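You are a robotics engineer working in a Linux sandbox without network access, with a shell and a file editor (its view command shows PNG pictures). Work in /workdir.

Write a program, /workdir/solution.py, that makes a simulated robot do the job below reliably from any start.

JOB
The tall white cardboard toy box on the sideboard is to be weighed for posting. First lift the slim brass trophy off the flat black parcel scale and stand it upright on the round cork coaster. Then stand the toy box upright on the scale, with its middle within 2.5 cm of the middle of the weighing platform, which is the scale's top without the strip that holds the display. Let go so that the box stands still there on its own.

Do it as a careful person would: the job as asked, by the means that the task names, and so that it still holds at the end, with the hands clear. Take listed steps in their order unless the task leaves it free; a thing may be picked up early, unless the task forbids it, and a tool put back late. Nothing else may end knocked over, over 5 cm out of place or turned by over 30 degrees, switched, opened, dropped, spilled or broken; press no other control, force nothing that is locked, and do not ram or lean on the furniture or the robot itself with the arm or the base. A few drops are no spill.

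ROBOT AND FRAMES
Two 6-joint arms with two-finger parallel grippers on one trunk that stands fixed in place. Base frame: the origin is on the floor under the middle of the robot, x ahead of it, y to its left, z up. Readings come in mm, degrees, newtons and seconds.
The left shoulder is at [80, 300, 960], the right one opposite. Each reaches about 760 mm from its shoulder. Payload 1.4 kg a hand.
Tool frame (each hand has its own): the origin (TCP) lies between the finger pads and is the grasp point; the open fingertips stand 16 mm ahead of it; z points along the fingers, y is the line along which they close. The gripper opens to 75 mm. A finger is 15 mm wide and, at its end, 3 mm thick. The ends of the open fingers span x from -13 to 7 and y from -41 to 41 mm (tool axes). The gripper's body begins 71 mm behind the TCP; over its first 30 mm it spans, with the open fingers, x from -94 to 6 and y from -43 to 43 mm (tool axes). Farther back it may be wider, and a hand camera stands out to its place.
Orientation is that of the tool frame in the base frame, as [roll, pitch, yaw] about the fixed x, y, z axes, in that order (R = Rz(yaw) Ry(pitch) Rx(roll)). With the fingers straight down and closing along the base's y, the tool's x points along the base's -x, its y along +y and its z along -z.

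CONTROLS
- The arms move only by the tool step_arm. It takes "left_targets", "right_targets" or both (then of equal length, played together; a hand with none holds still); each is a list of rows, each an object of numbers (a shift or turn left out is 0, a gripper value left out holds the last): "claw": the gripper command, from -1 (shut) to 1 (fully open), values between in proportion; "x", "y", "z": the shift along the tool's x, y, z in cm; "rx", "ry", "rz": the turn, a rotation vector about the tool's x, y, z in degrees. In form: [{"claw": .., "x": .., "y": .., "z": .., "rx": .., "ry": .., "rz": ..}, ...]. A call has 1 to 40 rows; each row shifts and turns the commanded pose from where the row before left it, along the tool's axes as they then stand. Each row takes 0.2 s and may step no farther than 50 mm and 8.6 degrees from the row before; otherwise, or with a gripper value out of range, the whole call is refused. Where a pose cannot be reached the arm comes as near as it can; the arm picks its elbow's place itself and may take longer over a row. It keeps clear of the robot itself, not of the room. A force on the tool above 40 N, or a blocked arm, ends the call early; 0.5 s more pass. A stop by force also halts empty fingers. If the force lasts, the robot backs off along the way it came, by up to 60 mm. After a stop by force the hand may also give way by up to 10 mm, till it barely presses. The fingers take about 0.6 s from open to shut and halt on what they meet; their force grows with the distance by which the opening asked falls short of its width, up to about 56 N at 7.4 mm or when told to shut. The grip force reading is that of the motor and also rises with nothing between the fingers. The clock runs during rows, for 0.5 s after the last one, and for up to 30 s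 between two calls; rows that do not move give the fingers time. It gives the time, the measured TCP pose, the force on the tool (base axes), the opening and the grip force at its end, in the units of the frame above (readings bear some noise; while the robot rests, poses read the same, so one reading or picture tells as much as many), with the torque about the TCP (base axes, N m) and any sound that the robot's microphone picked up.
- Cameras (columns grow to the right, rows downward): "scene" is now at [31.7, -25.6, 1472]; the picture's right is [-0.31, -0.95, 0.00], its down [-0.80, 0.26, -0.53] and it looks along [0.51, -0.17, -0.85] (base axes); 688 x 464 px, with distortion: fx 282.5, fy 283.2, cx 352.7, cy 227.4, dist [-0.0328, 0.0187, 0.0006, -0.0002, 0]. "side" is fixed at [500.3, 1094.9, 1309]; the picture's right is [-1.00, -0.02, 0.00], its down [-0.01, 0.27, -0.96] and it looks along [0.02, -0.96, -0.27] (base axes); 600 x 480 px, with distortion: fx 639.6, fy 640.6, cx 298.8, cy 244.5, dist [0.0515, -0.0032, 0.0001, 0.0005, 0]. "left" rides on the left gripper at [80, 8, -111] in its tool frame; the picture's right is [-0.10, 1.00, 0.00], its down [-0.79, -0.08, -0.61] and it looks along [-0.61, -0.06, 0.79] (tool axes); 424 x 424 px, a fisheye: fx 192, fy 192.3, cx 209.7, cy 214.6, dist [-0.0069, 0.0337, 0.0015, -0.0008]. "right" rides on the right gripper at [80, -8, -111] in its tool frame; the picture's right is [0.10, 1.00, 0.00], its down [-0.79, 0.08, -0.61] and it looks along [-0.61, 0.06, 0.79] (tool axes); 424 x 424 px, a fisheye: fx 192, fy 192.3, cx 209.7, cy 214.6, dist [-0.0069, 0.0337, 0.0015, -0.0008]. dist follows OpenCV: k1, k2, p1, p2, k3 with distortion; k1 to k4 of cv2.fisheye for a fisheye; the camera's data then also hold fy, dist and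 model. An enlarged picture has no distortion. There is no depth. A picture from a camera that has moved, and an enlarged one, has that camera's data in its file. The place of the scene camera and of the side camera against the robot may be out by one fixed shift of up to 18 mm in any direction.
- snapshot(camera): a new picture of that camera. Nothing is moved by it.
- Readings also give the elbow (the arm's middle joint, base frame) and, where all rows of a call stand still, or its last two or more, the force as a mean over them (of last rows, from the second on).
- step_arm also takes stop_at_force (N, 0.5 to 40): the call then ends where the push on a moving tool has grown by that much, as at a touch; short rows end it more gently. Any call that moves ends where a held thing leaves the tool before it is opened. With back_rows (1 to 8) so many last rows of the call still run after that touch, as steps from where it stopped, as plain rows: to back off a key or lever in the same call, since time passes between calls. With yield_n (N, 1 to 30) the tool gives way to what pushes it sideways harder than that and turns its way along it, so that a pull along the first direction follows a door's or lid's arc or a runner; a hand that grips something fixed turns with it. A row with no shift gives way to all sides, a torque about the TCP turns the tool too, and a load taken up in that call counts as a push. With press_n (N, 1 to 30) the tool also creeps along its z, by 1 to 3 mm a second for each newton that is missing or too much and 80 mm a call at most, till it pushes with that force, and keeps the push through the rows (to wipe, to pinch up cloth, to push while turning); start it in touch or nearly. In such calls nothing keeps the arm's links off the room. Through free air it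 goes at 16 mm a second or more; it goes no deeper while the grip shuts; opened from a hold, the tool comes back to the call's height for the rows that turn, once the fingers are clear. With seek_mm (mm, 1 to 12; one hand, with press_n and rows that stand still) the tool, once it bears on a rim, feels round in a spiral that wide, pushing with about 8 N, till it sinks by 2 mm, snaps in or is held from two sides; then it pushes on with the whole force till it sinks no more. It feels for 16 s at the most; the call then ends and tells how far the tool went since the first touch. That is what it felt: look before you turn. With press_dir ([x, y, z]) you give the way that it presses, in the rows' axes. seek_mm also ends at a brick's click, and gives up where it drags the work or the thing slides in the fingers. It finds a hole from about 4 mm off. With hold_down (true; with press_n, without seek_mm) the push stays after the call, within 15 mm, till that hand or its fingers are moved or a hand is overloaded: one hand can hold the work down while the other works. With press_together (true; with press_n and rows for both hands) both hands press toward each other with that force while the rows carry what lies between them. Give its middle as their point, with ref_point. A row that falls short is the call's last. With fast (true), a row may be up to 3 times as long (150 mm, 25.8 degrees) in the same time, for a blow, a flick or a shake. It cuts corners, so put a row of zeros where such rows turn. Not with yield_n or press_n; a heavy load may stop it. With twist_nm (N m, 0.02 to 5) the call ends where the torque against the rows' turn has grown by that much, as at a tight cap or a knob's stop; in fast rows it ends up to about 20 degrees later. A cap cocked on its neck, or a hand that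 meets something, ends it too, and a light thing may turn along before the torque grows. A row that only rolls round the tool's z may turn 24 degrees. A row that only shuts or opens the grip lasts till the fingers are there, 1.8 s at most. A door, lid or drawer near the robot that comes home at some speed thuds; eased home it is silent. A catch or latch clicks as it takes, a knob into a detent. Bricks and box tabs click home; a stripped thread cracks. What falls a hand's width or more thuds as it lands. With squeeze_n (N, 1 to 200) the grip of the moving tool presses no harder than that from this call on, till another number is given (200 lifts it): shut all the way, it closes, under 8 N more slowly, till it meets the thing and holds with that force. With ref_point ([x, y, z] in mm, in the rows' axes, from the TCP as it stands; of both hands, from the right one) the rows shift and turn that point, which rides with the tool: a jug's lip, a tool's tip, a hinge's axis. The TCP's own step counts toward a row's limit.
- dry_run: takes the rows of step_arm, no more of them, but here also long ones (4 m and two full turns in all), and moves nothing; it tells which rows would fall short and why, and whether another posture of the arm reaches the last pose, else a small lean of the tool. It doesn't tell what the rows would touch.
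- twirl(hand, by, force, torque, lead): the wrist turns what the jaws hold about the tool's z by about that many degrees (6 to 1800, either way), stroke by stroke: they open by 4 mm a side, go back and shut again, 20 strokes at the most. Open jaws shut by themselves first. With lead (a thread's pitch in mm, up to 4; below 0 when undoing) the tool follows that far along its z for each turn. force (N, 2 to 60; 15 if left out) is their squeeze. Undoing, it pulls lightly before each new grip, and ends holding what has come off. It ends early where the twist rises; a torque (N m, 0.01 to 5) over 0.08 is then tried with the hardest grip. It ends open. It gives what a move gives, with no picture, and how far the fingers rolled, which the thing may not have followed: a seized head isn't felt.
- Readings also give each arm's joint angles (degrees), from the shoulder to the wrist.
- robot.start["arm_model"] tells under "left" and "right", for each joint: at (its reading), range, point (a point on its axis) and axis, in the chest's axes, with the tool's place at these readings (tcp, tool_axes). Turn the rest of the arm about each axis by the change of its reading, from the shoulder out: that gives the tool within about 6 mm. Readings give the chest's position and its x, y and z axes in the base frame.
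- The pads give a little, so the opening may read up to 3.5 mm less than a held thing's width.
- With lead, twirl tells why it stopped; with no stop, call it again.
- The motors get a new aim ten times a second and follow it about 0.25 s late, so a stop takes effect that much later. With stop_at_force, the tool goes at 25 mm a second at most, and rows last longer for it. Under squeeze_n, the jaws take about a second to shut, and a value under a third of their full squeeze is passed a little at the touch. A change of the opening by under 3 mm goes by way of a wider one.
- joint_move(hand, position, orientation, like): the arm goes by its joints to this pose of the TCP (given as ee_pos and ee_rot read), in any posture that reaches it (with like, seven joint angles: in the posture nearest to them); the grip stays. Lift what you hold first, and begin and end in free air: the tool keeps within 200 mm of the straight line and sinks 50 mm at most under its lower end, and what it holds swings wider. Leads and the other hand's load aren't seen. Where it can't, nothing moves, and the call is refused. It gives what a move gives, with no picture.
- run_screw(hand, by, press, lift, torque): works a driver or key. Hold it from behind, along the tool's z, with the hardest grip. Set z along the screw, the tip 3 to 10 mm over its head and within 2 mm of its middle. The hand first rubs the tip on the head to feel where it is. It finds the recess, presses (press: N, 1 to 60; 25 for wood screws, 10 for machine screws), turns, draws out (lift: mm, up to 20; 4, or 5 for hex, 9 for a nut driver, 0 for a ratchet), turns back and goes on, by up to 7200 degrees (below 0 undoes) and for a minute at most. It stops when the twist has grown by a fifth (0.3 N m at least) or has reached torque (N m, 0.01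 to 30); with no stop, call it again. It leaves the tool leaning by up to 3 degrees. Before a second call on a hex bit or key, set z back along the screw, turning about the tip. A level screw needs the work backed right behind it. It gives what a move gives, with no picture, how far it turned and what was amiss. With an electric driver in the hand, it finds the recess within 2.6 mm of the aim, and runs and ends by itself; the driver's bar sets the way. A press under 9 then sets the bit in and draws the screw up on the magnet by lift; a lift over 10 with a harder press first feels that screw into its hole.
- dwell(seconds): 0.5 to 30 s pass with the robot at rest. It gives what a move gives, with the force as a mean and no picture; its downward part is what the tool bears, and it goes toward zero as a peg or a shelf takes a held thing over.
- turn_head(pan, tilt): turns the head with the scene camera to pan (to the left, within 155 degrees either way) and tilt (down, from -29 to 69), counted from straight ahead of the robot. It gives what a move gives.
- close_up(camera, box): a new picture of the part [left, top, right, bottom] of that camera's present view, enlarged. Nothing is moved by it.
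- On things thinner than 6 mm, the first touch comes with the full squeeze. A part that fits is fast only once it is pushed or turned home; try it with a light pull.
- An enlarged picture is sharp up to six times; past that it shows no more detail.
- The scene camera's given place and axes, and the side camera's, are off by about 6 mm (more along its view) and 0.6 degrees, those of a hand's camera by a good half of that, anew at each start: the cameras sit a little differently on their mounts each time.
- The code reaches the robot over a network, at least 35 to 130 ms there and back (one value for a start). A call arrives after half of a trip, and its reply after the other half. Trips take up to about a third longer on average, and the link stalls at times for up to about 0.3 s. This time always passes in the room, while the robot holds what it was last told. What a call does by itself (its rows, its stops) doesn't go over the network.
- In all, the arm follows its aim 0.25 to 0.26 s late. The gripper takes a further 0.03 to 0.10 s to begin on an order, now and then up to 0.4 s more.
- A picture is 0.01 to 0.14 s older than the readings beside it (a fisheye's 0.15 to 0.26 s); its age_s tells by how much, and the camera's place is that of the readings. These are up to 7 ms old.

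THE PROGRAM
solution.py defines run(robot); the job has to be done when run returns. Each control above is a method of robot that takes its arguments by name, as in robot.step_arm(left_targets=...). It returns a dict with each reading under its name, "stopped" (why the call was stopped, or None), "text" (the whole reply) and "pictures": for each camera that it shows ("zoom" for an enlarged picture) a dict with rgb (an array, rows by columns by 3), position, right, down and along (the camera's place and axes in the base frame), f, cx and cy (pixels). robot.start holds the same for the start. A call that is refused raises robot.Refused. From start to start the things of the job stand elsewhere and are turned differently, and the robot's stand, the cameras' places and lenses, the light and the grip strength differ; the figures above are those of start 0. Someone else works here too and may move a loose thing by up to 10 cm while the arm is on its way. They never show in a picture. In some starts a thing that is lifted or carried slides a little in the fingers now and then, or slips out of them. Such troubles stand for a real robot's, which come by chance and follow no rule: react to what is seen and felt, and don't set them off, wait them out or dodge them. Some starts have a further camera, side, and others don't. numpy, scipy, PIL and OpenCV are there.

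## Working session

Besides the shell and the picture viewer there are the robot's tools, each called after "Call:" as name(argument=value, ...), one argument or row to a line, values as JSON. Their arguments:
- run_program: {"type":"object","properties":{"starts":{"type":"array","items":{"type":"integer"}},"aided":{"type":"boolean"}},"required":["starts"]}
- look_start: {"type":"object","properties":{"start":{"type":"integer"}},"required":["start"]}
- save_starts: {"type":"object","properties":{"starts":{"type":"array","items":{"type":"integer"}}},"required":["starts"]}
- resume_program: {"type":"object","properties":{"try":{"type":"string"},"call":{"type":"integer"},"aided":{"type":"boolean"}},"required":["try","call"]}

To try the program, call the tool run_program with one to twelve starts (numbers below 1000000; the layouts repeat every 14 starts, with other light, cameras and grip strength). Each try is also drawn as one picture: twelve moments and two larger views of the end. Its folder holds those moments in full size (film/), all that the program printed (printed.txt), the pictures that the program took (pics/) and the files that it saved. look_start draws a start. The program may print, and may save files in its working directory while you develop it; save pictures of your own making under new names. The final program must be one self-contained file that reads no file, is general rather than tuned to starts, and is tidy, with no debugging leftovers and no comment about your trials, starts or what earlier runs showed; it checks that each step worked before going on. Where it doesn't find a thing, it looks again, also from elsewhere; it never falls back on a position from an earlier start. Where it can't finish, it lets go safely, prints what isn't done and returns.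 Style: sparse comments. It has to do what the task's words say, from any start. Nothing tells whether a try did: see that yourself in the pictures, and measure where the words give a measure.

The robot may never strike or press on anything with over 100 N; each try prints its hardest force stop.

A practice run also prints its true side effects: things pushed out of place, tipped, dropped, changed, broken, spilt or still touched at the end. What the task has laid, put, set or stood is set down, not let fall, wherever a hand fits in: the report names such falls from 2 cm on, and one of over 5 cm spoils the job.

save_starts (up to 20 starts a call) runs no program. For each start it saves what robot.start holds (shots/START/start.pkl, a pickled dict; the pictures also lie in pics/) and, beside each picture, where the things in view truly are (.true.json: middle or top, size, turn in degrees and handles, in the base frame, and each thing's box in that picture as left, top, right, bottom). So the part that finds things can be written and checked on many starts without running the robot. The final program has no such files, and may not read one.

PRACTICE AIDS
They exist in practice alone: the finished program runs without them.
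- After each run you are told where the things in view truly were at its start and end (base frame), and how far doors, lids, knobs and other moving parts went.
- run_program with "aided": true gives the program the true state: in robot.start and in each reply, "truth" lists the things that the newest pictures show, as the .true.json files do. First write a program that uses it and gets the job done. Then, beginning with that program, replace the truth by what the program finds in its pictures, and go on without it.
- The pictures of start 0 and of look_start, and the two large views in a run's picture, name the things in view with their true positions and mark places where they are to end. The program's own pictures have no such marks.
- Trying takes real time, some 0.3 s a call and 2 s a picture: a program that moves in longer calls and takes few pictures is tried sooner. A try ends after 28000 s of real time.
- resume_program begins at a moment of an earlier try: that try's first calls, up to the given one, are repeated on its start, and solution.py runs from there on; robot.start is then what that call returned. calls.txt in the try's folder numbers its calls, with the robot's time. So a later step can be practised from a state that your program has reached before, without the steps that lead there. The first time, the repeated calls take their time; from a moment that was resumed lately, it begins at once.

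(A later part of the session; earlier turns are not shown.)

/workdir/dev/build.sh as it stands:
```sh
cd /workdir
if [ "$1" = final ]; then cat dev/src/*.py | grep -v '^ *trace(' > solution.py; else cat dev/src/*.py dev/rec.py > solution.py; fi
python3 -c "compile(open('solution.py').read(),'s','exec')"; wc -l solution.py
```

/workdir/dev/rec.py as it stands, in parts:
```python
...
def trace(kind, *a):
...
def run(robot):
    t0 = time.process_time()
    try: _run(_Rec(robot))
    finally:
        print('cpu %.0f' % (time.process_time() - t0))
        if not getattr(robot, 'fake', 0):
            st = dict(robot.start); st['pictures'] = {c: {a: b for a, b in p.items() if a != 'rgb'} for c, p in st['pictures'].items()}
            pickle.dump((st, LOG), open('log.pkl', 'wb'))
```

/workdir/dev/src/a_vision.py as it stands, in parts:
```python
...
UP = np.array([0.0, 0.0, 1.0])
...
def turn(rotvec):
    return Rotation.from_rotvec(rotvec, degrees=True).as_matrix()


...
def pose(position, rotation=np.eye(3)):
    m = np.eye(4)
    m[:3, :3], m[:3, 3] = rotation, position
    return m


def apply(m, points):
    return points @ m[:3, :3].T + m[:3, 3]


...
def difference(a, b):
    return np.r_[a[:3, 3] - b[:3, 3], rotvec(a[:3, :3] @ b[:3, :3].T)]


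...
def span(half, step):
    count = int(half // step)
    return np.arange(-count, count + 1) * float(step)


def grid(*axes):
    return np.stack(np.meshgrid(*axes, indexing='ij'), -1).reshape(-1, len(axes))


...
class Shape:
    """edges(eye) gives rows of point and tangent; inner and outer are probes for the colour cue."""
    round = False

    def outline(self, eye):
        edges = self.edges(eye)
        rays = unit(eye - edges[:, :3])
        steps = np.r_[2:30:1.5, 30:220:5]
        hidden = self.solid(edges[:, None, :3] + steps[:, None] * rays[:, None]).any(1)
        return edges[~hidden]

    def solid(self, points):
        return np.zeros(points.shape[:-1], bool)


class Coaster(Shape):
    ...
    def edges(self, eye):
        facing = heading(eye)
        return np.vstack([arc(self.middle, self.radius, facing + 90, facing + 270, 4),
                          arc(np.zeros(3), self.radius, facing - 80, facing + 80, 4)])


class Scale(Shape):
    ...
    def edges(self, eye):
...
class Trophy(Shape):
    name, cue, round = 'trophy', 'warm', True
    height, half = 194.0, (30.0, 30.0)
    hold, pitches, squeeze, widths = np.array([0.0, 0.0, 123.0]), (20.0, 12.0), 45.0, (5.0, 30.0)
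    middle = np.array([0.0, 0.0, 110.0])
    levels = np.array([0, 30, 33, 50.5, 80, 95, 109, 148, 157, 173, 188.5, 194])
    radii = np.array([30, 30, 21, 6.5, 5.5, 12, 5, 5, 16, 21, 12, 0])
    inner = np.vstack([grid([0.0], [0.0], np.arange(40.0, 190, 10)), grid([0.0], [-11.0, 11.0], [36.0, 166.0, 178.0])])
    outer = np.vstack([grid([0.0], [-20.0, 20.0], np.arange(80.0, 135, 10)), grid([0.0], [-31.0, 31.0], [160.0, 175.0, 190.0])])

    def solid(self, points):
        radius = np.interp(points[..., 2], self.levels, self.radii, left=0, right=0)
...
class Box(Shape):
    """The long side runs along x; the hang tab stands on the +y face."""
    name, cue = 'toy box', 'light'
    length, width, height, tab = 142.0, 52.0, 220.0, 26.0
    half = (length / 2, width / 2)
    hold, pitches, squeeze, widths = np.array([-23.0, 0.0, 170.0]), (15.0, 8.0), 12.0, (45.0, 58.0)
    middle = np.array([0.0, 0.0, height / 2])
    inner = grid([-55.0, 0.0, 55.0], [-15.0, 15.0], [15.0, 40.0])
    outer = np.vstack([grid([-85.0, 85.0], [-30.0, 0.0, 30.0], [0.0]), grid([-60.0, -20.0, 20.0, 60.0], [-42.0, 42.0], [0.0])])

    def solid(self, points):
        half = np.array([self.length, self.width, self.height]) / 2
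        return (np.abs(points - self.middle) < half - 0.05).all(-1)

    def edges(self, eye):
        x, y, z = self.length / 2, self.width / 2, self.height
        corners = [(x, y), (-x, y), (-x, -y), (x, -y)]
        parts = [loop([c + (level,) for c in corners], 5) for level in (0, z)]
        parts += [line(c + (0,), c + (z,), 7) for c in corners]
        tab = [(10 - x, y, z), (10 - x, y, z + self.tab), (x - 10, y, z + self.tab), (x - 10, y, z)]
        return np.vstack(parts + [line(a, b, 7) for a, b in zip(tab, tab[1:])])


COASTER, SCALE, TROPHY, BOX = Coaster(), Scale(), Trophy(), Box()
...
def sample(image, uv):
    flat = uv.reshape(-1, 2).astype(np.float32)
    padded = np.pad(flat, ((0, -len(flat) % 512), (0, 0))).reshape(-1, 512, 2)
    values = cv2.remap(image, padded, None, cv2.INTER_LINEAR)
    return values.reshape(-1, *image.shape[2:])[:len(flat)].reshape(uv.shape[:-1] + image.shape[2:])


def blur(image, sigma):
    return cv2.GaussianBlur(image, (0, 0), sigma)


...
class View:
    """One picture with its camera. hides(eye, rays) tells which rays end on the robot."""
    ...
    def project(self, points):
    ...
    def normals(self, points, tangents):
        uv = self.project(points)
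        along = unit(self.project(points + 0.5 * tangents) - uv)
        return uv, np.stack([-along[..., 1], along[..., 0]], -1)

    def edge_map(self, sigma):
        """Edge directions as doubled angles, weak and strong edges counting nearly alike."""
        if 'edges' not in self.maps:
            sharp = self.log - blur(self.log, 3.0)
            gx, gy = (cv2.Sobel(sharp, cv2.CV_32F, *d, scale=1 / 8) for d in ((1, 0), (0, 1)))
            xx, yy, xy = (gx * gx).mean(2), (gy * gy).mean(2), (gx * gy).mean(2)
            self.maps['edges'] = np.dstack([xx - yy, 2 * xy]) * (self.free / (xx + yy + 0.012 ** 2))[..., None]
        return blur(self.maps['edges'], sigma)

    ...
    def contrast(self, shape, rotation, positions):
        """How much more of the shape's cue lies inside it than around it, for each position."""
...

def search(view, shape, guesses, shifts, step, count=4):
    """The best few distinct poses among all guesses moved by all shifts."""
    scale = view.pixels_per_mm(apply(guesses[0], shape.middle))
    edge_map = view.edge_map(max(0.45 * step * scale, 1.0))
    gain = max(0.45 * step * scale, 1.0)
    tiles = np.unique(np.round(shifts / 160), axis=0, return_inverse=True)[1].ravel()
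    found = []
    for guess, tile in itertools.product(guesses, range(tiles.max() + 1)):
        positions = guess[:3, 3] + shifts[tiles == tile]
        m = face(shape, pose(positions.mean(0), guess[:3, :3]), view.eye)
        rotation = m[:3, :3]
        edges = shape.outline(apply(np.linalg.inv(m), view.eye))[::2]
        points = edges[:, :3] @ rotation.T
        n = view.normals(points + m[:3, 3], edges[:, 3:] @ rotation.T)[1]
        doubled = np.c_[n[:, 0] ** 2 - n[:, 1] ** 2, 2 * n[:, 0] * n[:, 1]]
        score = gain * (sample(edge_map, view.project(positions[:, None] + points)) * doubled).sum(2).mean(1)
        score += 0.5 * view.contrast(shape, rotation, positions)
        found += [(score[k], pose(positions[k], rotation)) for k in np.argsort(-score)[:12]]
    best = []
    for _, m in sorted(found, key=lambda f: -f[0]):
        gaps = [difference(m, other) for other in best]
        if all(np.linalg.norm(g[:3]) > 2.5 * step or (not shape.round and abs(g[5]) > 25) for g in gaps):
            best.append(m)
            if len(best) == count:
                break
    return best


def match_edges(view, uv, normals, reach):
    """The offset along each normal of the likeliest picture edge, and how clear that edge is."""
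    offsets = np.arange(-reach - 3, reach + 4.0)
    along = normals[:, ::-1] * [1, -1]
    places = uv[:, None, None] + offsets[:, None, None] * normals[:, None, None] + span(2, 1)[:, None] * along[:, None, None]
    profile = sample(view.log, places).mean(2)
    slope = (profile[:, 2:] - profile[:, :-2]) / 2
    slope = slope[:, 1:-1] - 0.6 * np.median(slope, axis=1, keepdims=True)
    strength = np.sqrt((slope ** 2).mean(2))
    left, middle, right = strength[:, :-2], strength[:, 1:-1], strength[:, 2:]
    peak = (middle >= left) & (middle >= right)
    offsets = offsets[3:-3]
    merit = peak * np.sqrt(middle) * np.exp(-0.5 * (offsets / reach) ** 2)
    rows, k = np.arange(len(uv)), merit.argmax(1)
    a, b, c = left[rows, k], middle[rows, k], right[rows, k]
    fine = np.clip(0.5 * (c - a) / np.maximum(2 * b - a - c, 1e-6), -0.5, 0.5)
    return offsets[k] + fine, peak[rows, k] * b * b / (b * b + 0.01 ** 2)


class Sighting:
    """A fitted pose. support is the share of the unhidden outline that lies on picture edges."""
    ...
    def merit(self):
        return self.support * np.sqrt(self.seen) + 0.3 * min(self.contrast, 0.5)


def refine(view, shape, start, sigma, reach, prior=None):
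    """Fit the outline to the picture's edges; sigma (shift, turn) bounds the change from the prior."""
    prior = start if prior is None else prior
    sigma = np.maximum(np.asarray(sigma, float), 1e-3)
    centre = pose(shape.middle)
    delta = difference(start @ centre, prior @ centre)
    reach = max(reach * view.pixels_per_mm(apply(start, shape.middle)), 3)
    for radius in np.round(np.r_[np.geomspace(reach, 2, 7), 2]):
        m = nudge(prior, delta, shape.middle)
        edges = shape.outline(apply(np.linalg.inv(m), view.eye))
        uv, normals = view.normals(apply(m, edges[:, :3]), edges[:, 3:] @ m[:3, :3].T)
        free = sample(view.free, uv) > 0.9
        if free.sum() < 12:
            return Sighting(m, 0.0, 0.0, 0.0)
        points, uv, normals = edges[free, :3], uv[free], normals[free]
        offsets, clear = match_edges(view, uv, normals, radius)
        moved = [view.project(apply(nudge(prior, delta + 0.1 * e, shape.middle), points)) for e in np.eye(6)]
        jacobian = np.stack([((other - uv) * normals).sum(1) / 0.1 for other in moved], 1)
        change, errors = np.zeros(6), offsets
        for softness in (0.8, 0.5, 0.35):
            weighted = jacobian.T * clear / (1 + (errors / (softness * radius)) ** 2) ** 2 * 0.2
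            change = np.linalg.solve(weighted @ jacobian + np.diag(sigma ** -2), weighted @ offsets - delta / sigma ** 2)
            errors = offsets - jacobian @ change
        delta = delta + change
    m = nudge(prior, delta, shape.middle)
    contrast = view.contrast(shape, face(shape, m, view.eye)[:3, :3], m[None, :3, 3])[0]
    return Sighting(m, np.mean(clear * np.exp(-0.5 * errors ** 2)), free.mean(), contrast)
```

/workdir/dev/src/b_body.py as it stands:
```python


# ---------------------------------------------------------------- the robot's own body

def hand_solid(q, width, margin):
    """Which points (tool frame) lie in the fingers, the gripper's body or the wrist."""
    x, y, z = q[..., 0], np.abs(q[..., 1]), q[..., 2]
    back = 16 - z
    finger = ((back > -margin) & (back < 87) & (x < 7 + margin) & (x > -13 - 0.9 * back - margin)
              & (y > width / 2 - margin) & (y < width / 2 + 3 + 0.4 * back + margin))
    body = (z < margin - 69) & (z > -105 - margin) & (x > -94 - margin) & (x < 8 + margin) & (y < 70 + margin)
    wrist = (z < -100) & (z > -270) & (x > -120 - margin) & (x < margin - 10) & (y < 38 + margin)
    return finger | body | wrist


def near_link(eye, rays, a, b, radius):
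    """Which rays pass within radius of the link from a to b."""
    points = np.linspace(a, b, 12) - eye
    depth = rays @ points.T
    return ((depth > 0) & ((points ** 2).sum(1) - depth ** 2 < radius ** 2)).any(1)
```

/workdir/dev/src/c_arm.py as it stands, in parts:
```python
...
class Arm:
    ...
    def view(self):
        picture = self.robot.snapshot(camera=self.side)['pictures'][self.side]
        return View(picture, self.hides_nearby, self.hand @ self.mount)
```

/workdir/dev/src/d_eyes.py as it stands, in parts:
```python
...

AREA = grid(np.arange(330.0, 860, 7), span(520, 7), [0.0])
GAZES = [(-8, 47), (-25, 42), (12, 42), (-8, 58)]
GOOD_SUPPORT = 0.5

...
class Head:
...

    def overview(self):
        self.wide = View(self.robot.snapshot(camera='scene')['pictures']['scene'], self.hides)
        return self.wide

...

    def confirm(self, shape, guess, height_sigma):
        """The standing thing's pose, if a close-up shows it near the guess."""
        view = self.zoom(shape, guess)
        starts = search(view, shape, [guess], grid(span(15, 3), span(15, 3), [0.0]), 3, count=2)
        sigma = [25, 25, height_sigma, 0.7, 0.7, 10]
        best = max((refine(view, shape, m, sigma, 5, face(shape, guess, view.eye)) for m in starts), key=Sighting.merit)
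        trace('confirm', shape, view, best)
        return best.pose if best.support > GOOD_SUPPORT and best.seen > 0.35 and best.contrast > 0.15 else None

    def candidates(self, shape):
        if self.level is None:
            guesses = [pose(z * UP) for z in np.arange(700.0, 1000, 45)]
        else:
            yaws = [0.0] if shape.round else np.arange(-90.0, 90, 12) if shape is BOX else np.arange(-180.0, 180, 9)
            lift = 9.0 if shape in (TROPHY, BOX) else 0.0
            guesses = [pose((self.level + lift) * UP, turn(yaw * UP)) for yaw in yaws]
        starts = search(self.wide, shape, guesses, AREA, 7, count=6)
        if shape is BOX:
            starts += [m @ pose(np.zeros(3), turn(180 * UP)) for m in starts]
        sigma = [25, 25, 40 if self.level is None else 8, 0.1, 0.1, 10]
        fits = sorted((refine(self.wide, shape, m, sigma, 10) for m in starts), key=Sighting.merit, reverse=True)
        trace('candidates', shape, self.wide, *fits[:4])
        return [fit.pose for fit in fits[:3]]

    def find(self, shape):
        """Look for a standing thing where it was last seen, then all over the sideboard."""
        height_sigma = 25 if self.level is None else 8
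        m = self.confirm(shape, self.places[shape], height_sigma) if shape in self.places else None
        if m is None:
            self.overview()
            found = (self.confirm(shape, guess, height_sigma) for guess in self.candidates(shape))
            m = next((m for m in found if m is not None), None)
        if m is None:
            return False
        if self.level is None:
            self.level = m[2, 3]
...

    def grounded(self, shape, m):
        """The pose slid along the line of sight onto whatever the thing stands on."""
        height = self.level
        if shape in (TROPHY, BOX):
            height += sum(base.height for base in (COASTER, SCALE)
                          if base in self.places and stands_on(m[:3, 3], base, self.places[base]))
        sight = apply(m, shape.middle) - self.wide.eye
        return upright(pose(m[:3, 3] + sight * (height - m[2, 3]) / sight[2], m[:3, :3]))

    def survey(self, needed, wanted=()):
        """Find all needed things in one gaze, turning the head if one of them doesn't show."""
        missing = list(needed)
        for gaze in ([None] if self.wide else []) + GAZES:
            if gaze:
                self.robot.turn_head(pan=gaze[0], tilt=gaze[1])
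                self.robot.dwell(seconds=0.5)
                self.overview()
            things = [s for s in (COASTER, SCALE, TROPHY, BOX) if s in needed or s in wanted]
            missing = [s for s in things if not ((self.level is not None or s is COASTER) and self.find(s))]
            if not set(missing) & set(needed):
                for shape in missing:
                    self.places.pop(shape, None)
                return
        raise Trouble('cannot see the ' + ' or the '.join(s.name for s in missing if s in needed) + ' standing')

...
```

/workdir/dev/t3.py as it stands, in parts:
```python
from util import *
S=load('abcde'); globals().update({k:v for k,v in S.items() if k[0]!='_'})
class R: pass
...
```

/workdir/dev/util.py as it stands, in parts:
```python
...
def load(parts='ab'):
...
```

```bash
cd /workdir; head -46 runs/005_start0/printed.txt | cut -c1-170; ls runs/005_start0/pics | grep png | tr '\n' ' '
```

```text
#1 t3.4 r n14 hand [ 342.6 -341.4 1002. ] read-cmd [ 0.4 -1.7  2.  -0.3  0.2 -0.1] w 75.0 g 0 F [0.8, 0.9, 2.1]
#2 t6.7 l n14 hand [ 342.1  338.8 1002.2] read-cmd [-0.1 -0.9  2.2  0.2  0.4  0. ] w 75.0 g 0 F [1.5, -0.4, 2.1]
  #6 candidates coaster  [0.97 1.00 0.77 vs truth [-3.7  9.4  1. ] tilt 0.0/0 yaw -158.0/113.0] [0.93 1.00 0.80 [527. 124.]] [0.93 1.00 0.73 [545. 129.]] [0.90 1.00 0.80 
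  #7 confirm coaster  [0.98 1.00 0.79 vs truth [-0.2  9.5 -5.9] tilt 0.1/0 yaw -164.0/113.0]
  #8 candidates scale  [0.72 1.00 0.55 vs truth [-4.2  8.3 -2.8] tilt 0.0/0 yaw 0.0/-90.0] [0.56 1.00 0.48 [686.  16.]] [0.53 1.00 0.46 [624. -99.]] [0.54 1.00 0.31 [520.
  #9 confirm scale  [0.80 1.00 0.77 vs truth [-2.7  9.2 -3.1] tilt 1.0/0 yaw 0.3/-90.0]
  #10 candidates trophy  [0.68 1.00 0.80 vs truth [ 14.4   8.8 -15.7] tilt 0.0/0 yaw -178.7/-90.0] [0.59 1.00 0.80 [638. -69.]] [0.53 1.00 0.60 [419. 282.]] [0.35 1.00 0.
  #11 confirm trophy  [0.78 1.00 0.80 vs truth [ 2.3  8.7 -6.7] tilt 0.1/0 yaw 174.5/-90.0]
  #12 candidates toy box  [0.66 1.00 0.47 vs truth [  49.5 -221.3    1.7] tilt 0.0/0 yaw -35.0/0.0] [0.57 1.00 0.48 [ 668. -480.]] [0.49 1.00 0.80 [ 777. -468.]] [0.49 1.
  #13 confirm toy box  [0.60 1.00 0.80 vs truth [  58.4 -231.1    2.8] tilt 0.2/0 yaw -35.2/0.0]
off by 226.64551330461967 430.9967536239597
  dry every row is in reach
  plan right trophy az 21 radial 21 [649.3 -71.4 969.1] pitch 20
#15 t22.6 r n14 hand [ 524.2 -118.1  966.8] read-cmd [-3.9  0.3 -2.3 -0.2  0.9 -0.1] w 75.0 g 0 F [-4.0, -1.8, 1.2]
  #16 sight trophy  [0.85 1.00 0.80 vs truth [ 11.1  -2.7 -20.7] tilt 5.3/0 yaw -157.5/-90.0]
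#17 t24.2 r n3 hand [ 526.3 -117.9  970.9] read-cmd [-1.8  0.5  1.8 -0.3 -0.5 -0.1] w 75.0 g 0 F [-5.8, -1.3, -0.9]
  #18 sight trophy  [0.85 1.00 0.80 vs truth [ 1.5 10.3 -6.4] tilt 0.4/0 yaw -157.3/-90.0]
#19 t25.7 r n4 hand [ 568.5 -103.7  973.4] read-cmd [-1.6 -1.5  4.2 -0.1 -0.9  0. ] w 75.0 g 0 F [-4.3, -1.5, 0.2]
#20 t26.7 r n2 hand [ 570.3 -102.   969.2] read-cmd [-1.  -1.1  3.4 -0.1 -0.7 -0. ] w 75.0 g 0 F [-4.1, -2.2, 0.1]
  #21 sight trophy  [0.82 1.00 0.80 vs truth [-1.3 12.7 -4.8] tilt 0.4/0 yaw -156.8/-90.0]
#22 t27.9 r n2 hand [ 570.  -102.4  965.8] read-cmd [-1.3 -1.5  0.1 -0.1 -0.   0.2] w 75.0 g 0 F [-2.2, -1.4, 1.4]
#23 t28.8 r n2 hand [ 569.9 -102.2  966.2] read-cmd [-1.5 -1.6 -2.1 -0.2  0.4  0.4] w 75.0 g 0 F [-0.8, -1.1, 0.6]
#24 t29.8 r n2 hand [ 571.  -101.4  968.1] read-cmd [-0.5 -0.8 -2.5 -0.1  0.5  0. ] w 75.0 g 0 F [2.0, -0.1, 0.6]
#25 t31.3 r n5 hand [610.3 -87.1 973.9] read-cmd [-1.3 -2.1  3.3  0.3 -0.6 -0. ] w 75.0 g 0 F [-3.3, -1.8, -0.6]
  #26 sight trophy  [0.80 1.00 0.80 vs truth [-0.9 10.3 -4.9] tilt 0.4/0 yaw -156.4/-90.0]
#27 t33.0 r n5 hand [648.5 -70.9 971.5] read-cmd [-2.1 -1.5  4.7  0.3 -0.5 -0.1] w 75.0 g 0 F [-6.0, -2.9, 0.6]
#28 t34.0 r n2 hand [648.6 -71.2 969.1] read-cmd [-2.6 -1.3  4.2  0.3 -0.5 -0.3] w 75.0 g 0 F [-4.9, -3.1, -0.1]
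  #29 sight trophy  [0.74 0.96 0.80 vs truth [-1.1 10.3 -4.8] tilt 0.4/0 yaw -155.9/-90.0]
#30 t35.0 r n2 hand [650.3 -71.6 968.8] read-cmd [-0.9 -1.7  3.9  0.4 -0.6 -0.1] w 75.0 g 0 F [-5.8, -2.7, -0.9]
#31 t37.2 r n3 hand [649.4 -71.4 968.1] read-cmd [-1.8 -1.5  3.2  0.2 -0.1  0. ] w 30.9 g 44 F [-1.1, 0.1, 0.9]
#32 t38.6 r n3 hand [649.6 -71.6 968.2] read-cmd [-1.6 -1.7  3.3  0.2 -0.1 -0.1] w 41.0 g 0 F [-3.8, -1.3, 0.2]
#33 t39.9 r n3 hand [649.6 -71.4 968.1] read-cmd [-1.6 -1.5  3.2  0.2 -0.1 -0.1] w 75.0 g 0 F [-2.7, -1.2, 0.3]
#34 t42.5 r n10 hand [ 532.2 -116.9  957.9] read-cmd [ 1.9  0.  -6.  -0.2  0.7 -0.2] w 75.0 g 0 F [4.1, 2.0, 0.4]
#35 t45.8 r n14 hand [ 340.7 -337.1  990.5] read-cmd [-3.4  1.1 -5.3  0.2  0.7  0.2] w 75.0 g 0 F [-1.4, 0.3, -1.1]
the trophy is not between the fingers
  #36 confirm coaster  [0.97 1.00 0.79 vs truth [-0.1  9.6 -6.2] tilt 0.1/0 yaw -164.1/113.0]
  #37 confirm scale  [0.84 1.00 0.78 vs truth [-0.8  8.9 -5.2] tilt 1.2/0 yaw 0.1/-90.0]
  #38 confirm trophy  [0.78 1.00 0.80 vs truth [-0.2  9.  -4.6] tilt 0.2/0 yaw 174.4/-93.0]
  #39 confirm toy box  [0.62 1.00 0.80 vs truth [  86.2 -250.8   -3.6] tilt 0.2/0 yaw -35.2/0.0]
off by 226.42622456295226 447.175837130811
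  dry every row is in reach
  plan right trophy az 21 radial 21 [650.5 -70.4 969.1] pitch 20
#41 t49.8 r n14 hand [ 527.6 -118.5  963.1] read-cmd [-3.7 -2.5 -1.8 -0.4  0.7 -0. ] w 75.0 g 0 F [-4.8, -2.4, -0.5]
  #42 sight trophy  [0.87 1.00 0.80 vs truth [ 6.8  1.9 -6.6] tilt 0.4/0 yaw -157.0/-93.0]
#43 t51.2 r n2 hand [ 527.7 -116.   963.9] read-cmd [-3.6 -0.  -1.  -0.2  0.5 -0.1] w 75.0 g 0 F [-2.8, -0.7, 0.6]
  #44 sight trophy  [0.85 1.00 0.80 vs truth [ 2.7  6.6 -5.8] tilt 0.1/0 yaw -157.5/-93.0]
000_left.png 000_right.png 000_scene.png 000_side.png 006_scene.png 007_scene.png 008_zoom.png 009_scene.png 010_zoom.png 012_scene.png 013_zoom.png 014_scene.png 015_zoom.png 019_right.png 021_right.png 024_right.png 030_right.png 034_right.png 043_zoom.png 044_zoom.png 045_zoom.png 046_zoom.png 049_right.png 052_right.png 054_right.png 061_right.png 064_right.png 074_zoom.png 075_zoom.png 076_zoom.png 077_zoom.png 080_right.png 084_right.png 088_right.png 092_right.png 094_right.png 106_zoom.png 107_zoom.png 108_zoom.png 109_zoom.png 112_right.png 114_right.png 118_right.png 125_right.png 128_right.png 
```

```bash
cd /workdir; python3 - <<'E'
import cv2,numpy as np
d='runs/005_start0/'
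g=lambda f:(255*(cv2.imread(d+f)/255.)**.6).astype(np.uint8)
a=g('pics/014_scene.png')[:424,150:600];b=g('pics/034_right.png')
import glob
print(sorted(glob.glob(d+'film/*')))
c=cv2.imread(sorted(glob.glob(d+'film/*'))[3]);print(c.shape);c=cv2.resize(c,(c.shape[1]*424//c.shape[0],424))
cv2.imwrite('dev/t.png',np.hstack([a,b,c]))
E
```

```text
['runs/005_start0/film/00_0s.png', 'runs/005_start0/film/01_9s.png', 'runs/005_start0/film/02_15s.png', 'runs/005_start0/film/03_16s.png', 'runs/005_start0/film/04_33s.png', 'runs/005_start0/film/05_46s.png', 'runs/005_start0/film/06_62s.png', 'runs/005_start0/film/07_73s.png', 'runs/005_start0/film/08_89s.png', 'runs/005_start0/film/09_101s.png', 'runs/005_start0/film/10_121s.png', 'runs/005_start0/film/11_130s.png']
(400, 640, 3)
```

View /workdir/dev/t.png

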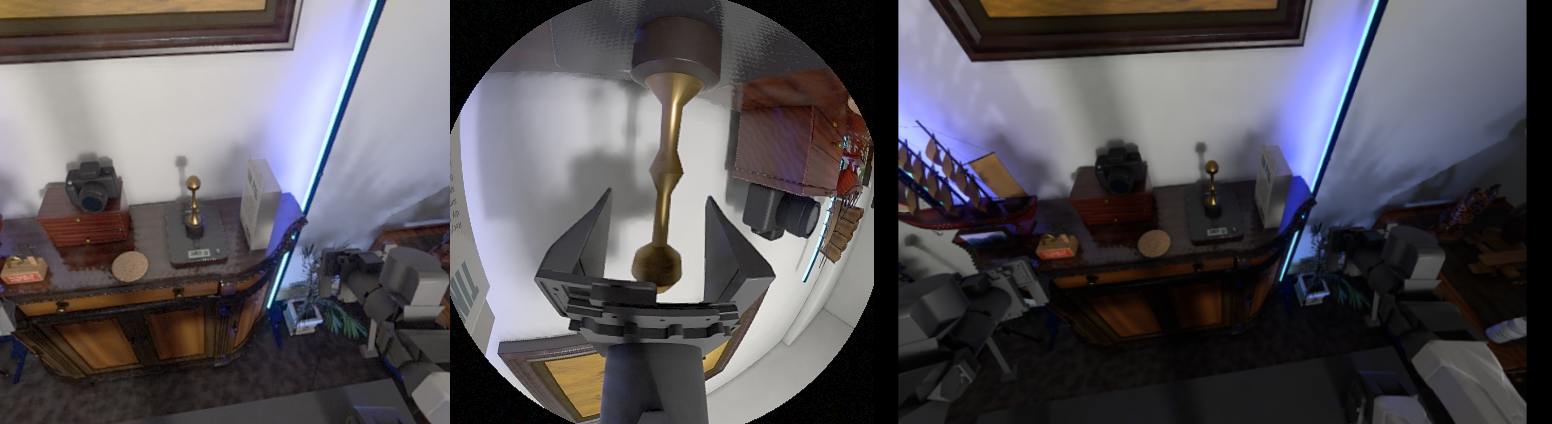

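```bash
cd /workdir; python3 - <<'E'
p='dev/src/a_vision.py'; s=open(p).read()
s=s.replace("np.array([0.0, 0.0, 123.0]), (20.0, 12.0), 45.0, (5.0, 30.0)","np.array([3.0, 0.0, 156.0]), (20.0, 12.0), 40.0, (35.0, 46.0)")
s=s.replace('''    def edge_map(self, sigma):
        """Edge directions as doubled angles, weak and strong edges counting nearly alike."""
''','''    def edge_map(self):
        """Edge directions as doubled angles, weak and strong edges counting nearly alike."""
''').replace('''            xx, yy, xy = (gx * gx).mean(2), (gy * gy).mean(2), (gx * gy).mean(2)
''','''            xx, yy, xy = (blur(product.mean(2), 0.8) for product in (gx * gx, gy * gy, gx * gy))
''').replace("(xx + yy + 0.012 ** 2)","(xx + yy + 0.008 ** 2)").replace("        return blur(self.maps['edges'], sigma)","        return self.maps['edges']")
s=s.replace('''    edge_map = view.edge_map(max(0.45 * step * scale, 1.0))
    gain = max(0.45 * step * scale, 1.0)
''','''    softness = max(0.4 * step * scale, 0.6)
    edge_map = blur(view.edge_map(), softness) * np.hypot(1, softness / 2.5)
''').replace('''        n = view.normals(points + m[:3, 3], edges[:, 3:] @ rotation.T)[1]
        doubled = np.c_[n[:, 0] ** 2 - n[:, 1] ** 2, 2 * n[:, 0] * n[:, 1]]
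        score = gain * (sample(edge_map, view.project(positions[:, None] + points)) * doubled).sum(2).mean(1)
        score += 0.5 * view.contrast(shape, rotation, positions)
''','''        normals = view.normals(points + m[:3, 3], edges[:, 3:] @ rotation.T)[1]
        score = agreement(edge_map, view.project(positions[:, None] + points), normals).mean(1)
        score += 0.4 * np.minimum(view.contrast(shape, rotation, positions), shape.plain)
''')
s=s.replace('''def search(view''','''def agreement(edge_map, uv, normals):
    """1 where a clear picture edge has that normal, -1 where one runs across it."""
    nx, ny = normals.T
    return (sample(edge_map, uv) * np.c_[nx * nx - ny * ny, 2 * nx * ny]).sum(-1)


def search(view''')
s=s.replace('''    return offsets[k] + fine, peak[rows, k] * b * b / (b * b + 0.01 ** 2)
''','''    found = offsets[k] + fine
    clear = np.clip(agreement(view.edge_map(), uv + found[:, None] * normals, normals) * 1.4 - 0.3, 0, 1)
    return found, peak[rows, k] * clear
''')
s=s.replace('''    round = False
''','''    round, plain = False, 0.8
''').replace("    name, cue = 'toy box', 'light'\n","    name, cue, plain = 'toy box', 'light', 0.25\n")
s=s.replace("self.support * np.sqrt(self.seen) + 0.3 * min(self.contrast, 0.5)","self.support * np.sqrt(self.seen) + 0.3 * self.contrast")
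s=s.replace("np.mean(clear * np.exp(-0.5 * errors ** 2)), free.mean(), contrast)","np.mean(clear * np.exp(-0.5 * errors ** 2)), free.mean(), min(contrast, shape.plain))")
open(p,'w').write(s)
p='dev/src/b_body.py'; s=open(p).read()
s=s.replace("(x > -13 - 0.9 * back - margin)","(x > np.maximum(-13 - 1.2 * back, -94) - margin)")
open(p,'w').write(s)
p='dev/src/d_eyes.py'; s=open(p).read()
s=s.replace("AREA, 7, count=6)","AREA, 7, count=12)")
open(p,'w').write(s)
E
cat >> dev/util.py <<'E'
def load_run(d):
    st,LOG=pickle.load(open(d+'/log.pkl','rb'))
    def fill(rep,n):
        for c,p in rep.get('pictures',{}).items():
            p['rgb']=cv2.imread(f'{d}/pics/{n:03d}_{c}.png')[:,:,::-1].copy()
    fill(st,0)
    for k,(name,a,rep) in enumerate(LOG): fill(rep,k+1)
    return st,LOG
E
sed -i 's/print(.  #%d. % len(LOG)/print("  #%d" % len(LOG)/' dev/rec.py
python3 dev/t3.py; python3 - <<'E'
import sys; sys.path.insert(0,'dev')
from util import *
st,LOG=pickle.load(open('runs/005_start0/log.pkl','rb'))
print([(k+1,l[0]) for k,l in enumerate(LOG[:22])]); print(open('runs/005_start0/calls.txt').read()[:400])
E
```

```text
0 coa [-1  9 -2] 1.16/0.74 1s | sca [-5  8 -3] 0.64/0.52 5s y0 | tro [  7   9 -11] 0.68/0.33 0s | toy [-4 12  1] 0.70/- 3s y-0
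3 coa [ 18  -6 -11] 1.15/- 1s | sca [ 18  -6 -13] 0.80/0.54 5s y0 | tro [ 29  -6 -20] 0.66/0.33 0s | toy [18 -4 -9] 0.65/- 3s y0
6 coa [13 -1 16] 1.15/- 1s | sca [ 6 -2 18] 0.78/0.53 5s y-0 | tro [22 -4  8] 0.76/0.44 0s | toy [24 19 25] 0.62/0.59 3s y-21
9 coa [-14 -12   2] 1.19/- 1s | sca [-15 -10   2] 0.59/0.48 6s y0 | tro [-5 -9 -8] 0.70/0.36 1s | toy [-15  -5   4] 0.66/- 3s y0
12 coa [-13  14  -5] 1.16/- 1s | sca [-15  19  -5] 0.64/0.51 6s y1 | tro [ -5  18 -16] 0.70/0.41 0s | toy [-7 20 -9] 0.78/- 4s y0
15 coa [ -7 -13   5] 1.17/- 1s | sca [-10 -14   3] 0.69/0.50 7s y-1 | tro [  1 -14  -5] 0.74/0.35 0s | toy [ -9 -12   6] 0.73/- 4s y-0
18 coa [-17  12  21] 1.18/- 1s | sca [-20  16  20] 0.67/0.49 6s y0 | tro [-12  13  10] 0.61/0.38 0s | toy [ 165 -209   29] 0.60/0.60 4s y141
21 coa [ 3 -3 -2] 1.17/- 1s | sca [ 1 -1 -2] 0.67/0.51 7s y-0 | tro [ 10  -2 -12] 0.68/0.32 1s | toy [-1  4 -1] 0.63/0.51 4s y-1
24 coa [-14   3  11] 1.15/- 1s | sca [-17   5   9] 0.76/0.49 7s y-0 | tro [-8  3  1] 0.71/0.35 0s | toy [-20   9  13] 0.65/- 4s y-0
27 coa [-12   0   5] 1.21/- 1s | sca [-17  -1   5] 0.70/0.49 7s y-1 | tro [-5 -1 -4] 0.72/0.31 1s | toy [-18   1   7] 0.69/- 4s y-1
30 coa [ 20 -21 -13] 1.15/- 1s | sca [ 16 -23 -13] 0.72/0.52 7s y-0 | tro [ 29 -23 -22] 0.77/0.43 1s | toy [ 18 -21 -12] 0.77/- 4s y-0
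33 coa [22 -2 -1] 1.19/- 1s | sca [17 -3 -2] 0.69/0.51 7s y-0 | tro [ 28  -4 -11] 0.66/0.38 1s | toy [14 -1  0] 0.77/- 4s y-0
36 coa [  0 -18  -3] 1.20/- 1s | sca [ -4 -17  -3] 0.65/0.51 7s y0 | tro [  6 -18 -12] 0.66/0.34 1s | toy [ -4 -14   0] 0.68/- 4s y-0
39 coa [-16  13  -3] 1.14/- 1s | sca [-17  16  -4] 0.73/0.47 7s y0 | tro [ -8  15 -12] 0.72/0.37 1s | toy [-19  19  -1] 0.63/0.44 4s y-0Traceback (most recent call last):
  File "<stdin>", line 3, in <module>
FileNotFoundError: [Errno 2] No such file or directory: 'runs/005_start0/log.pkl'
```

```bash
cd /workdir; python3 - <<'E'
p='dev/rec.py'; s=open(p).read()
s=s.replace("if not getattr(robot, 'fake', 0):","if type(robot).__name__ != 'Fake':")
open(p,'w').write(s)
p='dev/util.py'; s=open(p).read()
s=s[:s.index('def load_run')]+'''def load_run(d):
    st,LOG=pickle.load(open(d+'/log.pkl','rb'))
    for c,p in st['pictures'].items(): p['rgb']=cv2.imread(f'{d}/pics/000_{c}.png')[:,:,::-1].copy()
    files=[f for f in sorted(glob.glob(d+'/pics/*.png')) if '/000_' not in f]
    for name,a,rep in LOG:
        for c,p in rep.get('pictures',{}).items():
            f=files.pop(0); assert c in f
            p['rgb']=cv2.imread(f)[:,:,::-1].copy(); p['file']=f
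    return st,LOG
'''
open(p,'w').write(s)
p='dev/src/d_eyes.py'; s=open(p).read()
a=s.index("    def overview(self):"); b=s.index("    def confirm(self")
s=s[:a]+'''    def gaze(self, pan, tilt):
        self.robot.turn_head(pan=pan, tilt=tilt)
        self.robot.dwell(seconds=0.5)
        self.wide = View(self.robot.snapshot(camera='scene')['pictures']['scene'])

    def close_up(self, points):
        uv = self.wide.project(points)
        low = np.clip(uv.min(0), 0, self.wide.size - 60)
        high = np.clip(uv.max(0), low + 60, self.wide.size)
        reply = self.robot.close_up(camera='scene', box=[int(v) for v in (*low, *high)])
        return View(reply['pictures']['zoom'], self.hides)

    def zoom(self, shape, m):
        return self.close_up(apply(m, grid(*[(-h - 35, h + 35) for h in shape.half], (-10, shape.height + 35))))

'''+s[b:]
a=s.index("    def candidates(self"); b=s.index("    def grounded(self")
s=s[:a]+'''    def candidates(self, shape):
        levels = np.arange(700.0, 1000, 45) if self.level is None else [self.level + 9 * (shape in (TROPHY, BOX))]
        yaws = [0.0] if shape.round else np.arange(-90.0, 90, 12) if shape is BOX else np.arange(-180.0, 180, 9)
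        view = self.close_up(np.vstack([AREA + np.mean(levels) * UP, [AREA[:, 0].max(), 0.0, np.mean(levels) + 250]]))
        starts = search(view, shape, [pose(z * UP, turn(yaw * UP)) for z in levels for yaw in yaws], AREA, 7, count=12)
        if shape is BOX:
            starts += [m @ pose(np.zeros(3), turn(180 * UP)) for m in starts]
        sigma = [25, 25, 40 if self.level is None else 8, 0.1, 0.1, 10]
        fits = sorted((refine(view, shape, m, sigma, 10) for m in starts), key=Sighting.merit, reverse=True)
        trace('candidates', shape, view, *fits[:4])
        return distinct(shape, [fit.pose for fit in fits], 15, 3)

    def find(self, shape):
        """Look for a standing thing where it was last seen, then all over the sideboard."""
        m = self.confirm(shape, self.places[shape]) if shape in self.places else None
        if m is None:
            found = (self.confirm(shape, guess) for guess in self.candidates(shape))
            m = next((m for m in found if m is not None), None)
        if m is None:
            return False
        if self.level is None:
            self.level = m[2, 3]
        self.places[shape] = self.grounded(shape, m)
        return True

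'''+s[b:]
s=s.replace("def confirm(self, shape, guess, height_sigma):","def confirm(self, shape, guess):").replace("[25, 25, height_sigma, 0.7, 0.7, 10]","[25, 25, 25 if self.level is None else 8, 0.7, 0.7, 10]")
s=s.replace('''                self.robot.turn_head(pan=gaze[0], tilt=gaze[1])
                self.robot.dwell(seconds=0.5)
                self.overview()
''','''                self.gaze(*gaze)
''').replace("GOOD_SUPPORT = 0.5","GOOD_SUPPORT = 0.4").replace("AREA = grid(np.arange(330.0, 860, 7), span(520, 7), [0.0])","AREA = grid(np.arange(360.0, 830, 7), span(490, 7), [0.0])")
open(p,'w').write(s)
p='dev/src/a_vision.py'; s=open(p).read()
a=s.index("    best = []\n"); b=s.index("def match_edges")
s=s[:a]+"    return distinct(shape, [m for _, m in sorted(found, key=lambda f: -f[0])], 2.5 * step, count)\n\n\n"+s[b:]
s=s.replace('''def search(view''','''def distinct(shape, poses, apart, count):
    kept = []
    for m in poses:
        gaps = [difference(m, other) for other in kept]
        if all(np.linalg.norm(g[:3]) > apart or (not shape.round and abs(g[5]) > 20) for g in gaps):
            kept.append(m)
            if len(kept) == count:
                break
    return kept


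def search(view''')
open(p,'w').write(s)
E
sh dev/build.sh
```

```text
941 solution.py
```

Call:
run_program(
  starts=[0],
  aided=true,
)

```text
start 0: the program ran to its end; ended at 131 s after 138 calls; force stops 0; side effects: none; picture: runs/006_start0/film.png
truly, at the start (base frame, mm): brass trophy middle [648.0, -80.0, 949.0], turned -90.0 degrees; coaster top [539.0, 117.0, 840.0], turned 113.0 degrees; toy robot box middle [620.0, -260.0, 958.0], turned 0.0 degrees; parcel scale pan top [648.0, -80.0, 852.0], turned -90.0 degrees; wooden souvenir block middle [550.0, 389.0, 897.0], turned -90.0 degrees; parcel scale tare button middle [544.0, -135.0, 854.0], slid to -0.0 (shut 0.0, open 2.0); coaster middle [539.0, 117.0, 837.0], turned 113.0 degrees; sideboard drawer middle [591.0, 158.0, 736.0], slid to 0.0 (shut 0.0, open 195.0); keepsake chest drawer middle [687.0, 238.0, 857.0], slid to 0.0 (shut 0.0, open 90.0); keepsake chest lid middle [705.0, 238.0, 954.0], turned to -0.0 degrees (shut 0.0, open 92.0); keepsake chest middle [707.0, 238.0, 890.0], turned -90.0 degrees; parcel scale middle [630.0, -80.0, 843.0], turned -90.0 degrees; camera middle [685.0, 194.0, 1011.0], turned -90.0 degrees; forest picture block middle [595.0, 597.0, 874.0], turned -90.0 degrees; right light bar button middle [722.0, -493.0, 956.0], slid to -0.0 (shut 0.0, open 3.0); model ship middle [652.0, 680.0, 1036.0], turned -90.0 degrees
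truly, at the end (base frame, mm): brass trophy middle [539.0, 118.0, 937.0], turned -64.0 degrees; coaster top [539.0, 117.0, 840.0], turned 113.0 degrees; toy robot box middle [654.0, -82.0, 976.0], turned 22.0 degrees; parcel scale pan top [648.0, -80.0, 852.0], turned -90.0 degrees; wooden souvenir block middle [550.0, 389.0, 897.0], turned -90.0 degrees; parcel scale tare button middle [544.0, -135.0, 854.0], slid to -0.0 (shut 0.0, open 2.0); coaster middle [539.0, 117.0, 837.0], turned 113.0 degrees; keepsake chest lid middle [705.0, 238.0, 954.0], turned to -0.0 degrees (shut 0.0, open 92.0); forest picture block middle [595.0, 597.0, 874.0], turned -90.0 degrees; camera middle [685.0, 194.0, 1011.0], turned -90.0 degrees; keepsake chest drawer middle [687.0, 238.0, 857.0], slid to 0.0 (shut 0.0, open 90.0); keepsake chest middle [707.0, 238.0, 890.0], turned -90.0 degrees; sideboard drawer middle [591.0, 158.0, 736.0], slid to 0.0 (shut 0.0, open 195.0); parcel scale middle [630.0, -80.0, 843.0], turned -90.0 degrees; model ship middle [652.0, 680.0, 1036.0], turned -90.0 degrees
truly, parts that move: parcel scale tare button slides from 0 (shut) to 2 (open) mm: -0 at the start, -0 to -0 on the way, -0 at the end; sideboard drawer slides from 0 (shut) to 195 (open) mm: 0 at the start, 0 to 0 on the way, 0 at the end; keepsake chest drawer slides from 0 (shut) to 90 (open) mm: 0 at the start, 0 to 0 on the way, 0 at the end; keepsake chest lid turns from 0 (shut) to 92 (open) degrees: -0 at the start, -0 to -0 on the way, -0 at the end; right light bar button slides from 0 (shut) to 3 (open) mm: -0 at the start, -0 to -0 on the way, -0 at the end
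 truth [-6.2  8.4  0.7] tilt 0.5/0 yaw -0.2/-90.0]
#121 t112.7 r n3 hand [ 629.7  -82.6 1032.2] read-cmd [ -5.2  -2.6 -11.8  -1.1   2.9  -0.3] w 51.6 g 14 F [-3.0, -2.3, 0.0] t[656, -83, 988] t1
#122 t113.9 r n3 hand [ 628.5  -83.5 1025.6] read-cmd [ -4.9  -3.4 -11.7  -1.2   2.8  -0. ] w 51.6 g 14 F [4.5, 1.4, 1.5] t[654, -81, 981] t0
  #123 sight toy box  [0.99 0.30 0.02 vs truth [-4.7  7.8 -0.8] tilt 0.4/0 yaw 21.5/22.0]
  grip tcp [-23.1  -2.3 168.4] lat 2.2 up [ -0.4 -15.4] off [-12.4   4.1   8.8] [ 1.  -3.1 -5.3] bias [ 5.6  2.7 13.5  1.  -3.   0.4]
  #124 watch toy box  [0.87 0.58 0.25 vs truth [-4.9  9.7 -1.1] tilt 0.4/0 yaw 21.7/22.0]
#125 t115.3 r n2 hand [ 627.5  -82.  1022.4] read-cmd [ -5.8  -1.9 -12.9  -1.4   3.    0.1] w 51.6 g 14 F [0.6, 0.9, 0.4] t[653, -81, 979] t0
  #126 sight toy box  [0.99 0.30 0.02 vs truth [-4.8  9.3 -2.1] tilt 0.4/0 yaw 21.6/22.0]
  grip tcp [-23.1  -2.3 168.4] lat 2.2 up [ -0.4 -15.3] off [-12.7   5.9   8.5] [ 0.8 -3.1 -5.4] bias [ 5.6  2.7 13.5  1.  -3.   0.4]
#127 t116.8 r n4 hand [ 628.4  -81.5 1019.3] read-cmd [-4.9 -1.4 -5.  -0.9  2.   0.1] w 51.6 g 14 F [1.2, 0.4, 2.4] t[653, -81, 976] t1
#128 t118.8 r n7 hand [ 628.8  -82.3 1018.3] read-cmd [ 1.3  1.9 12.8  0.7 -1.8  0.1] w 51.6 g 14 F [-1.3, -1.4, 1.7] t[654, -81, 976] t0
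#129 t120.1 r n3 hand [ 628.7  -82.3 1018.1] read-cmd [ 1.2  1.9 12.6  0.7 -1.8  0. ] w 61.8 g 0 F [-0.6, 0.3, 0.5] t[654, -82, 976] t0
#130 t121.5 r n3 hand [ 628.4  -82.7 1017.1] read-cmd [ 0.9  1.5 11.6  0.6 -1.5  0. ] w 74.8 g 0 F [-1.5, -1.2, 1.7] t[654, -82, 976] t0
#131 t124.0 r n10 hand [ 507.5 -128.7 1009.2] read-cmd [ 0.3  2.8 -2.6 -0.2  1.2 -0.4] w 74.8 g 0 F [3.6, 2.0, -0.1]
#132 t127.2 r n13 hand [ 339.3 -339.3  992.1] read-cmd [-2.7  1.7 -2.6  0.   0.8 -0.1] w 74.8 g 0 F [-1.6, 0.4, -0.4]
  #133 confirm coaster  [0.76 1.00 0.63 vs truth [ 0.3  9.8 -6.8] tilt 0.1/0 yaw -164.1/113.0]
  #134 confirm scale  [0.54 1.00 0.76 vs truth [-5.6  8.9  0. ] tilt 0.5/0 yaw 0.3/-90.0]
  #135 confirm trophy  [0.61 1.00 0.80 vs truth [-0.7  9.4 -4.9] tilt 0.3/0 yaw -164.0/-64.0]
  #136 confirm toy box  [0.06 1.00 0.08 vs truth [ -37.6 -183.5  -26.3] tilt 0.0/0 yaw -0.2/22.0]
  #137 candidates toy box  [0.81 1.00 0.25 vs truth [-2.7 10.  -2.7] tilt 0.0/0 yaw 21.7/22.0] [0.80 1.00 0.25 [652. -72.]] [0.77 1.00 0.25 [651. -72.]] [0.76 1.00 0.25 [652. -72.]]
  #138 confirm toy box  [0.80 1.00 0.25 vs truth [-4.2  9.6 -1.8] tilt 0.2/0 yaw 21.6/22.0]
off by 0.7656834353783347 8.09482076313385
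cpu 23
```

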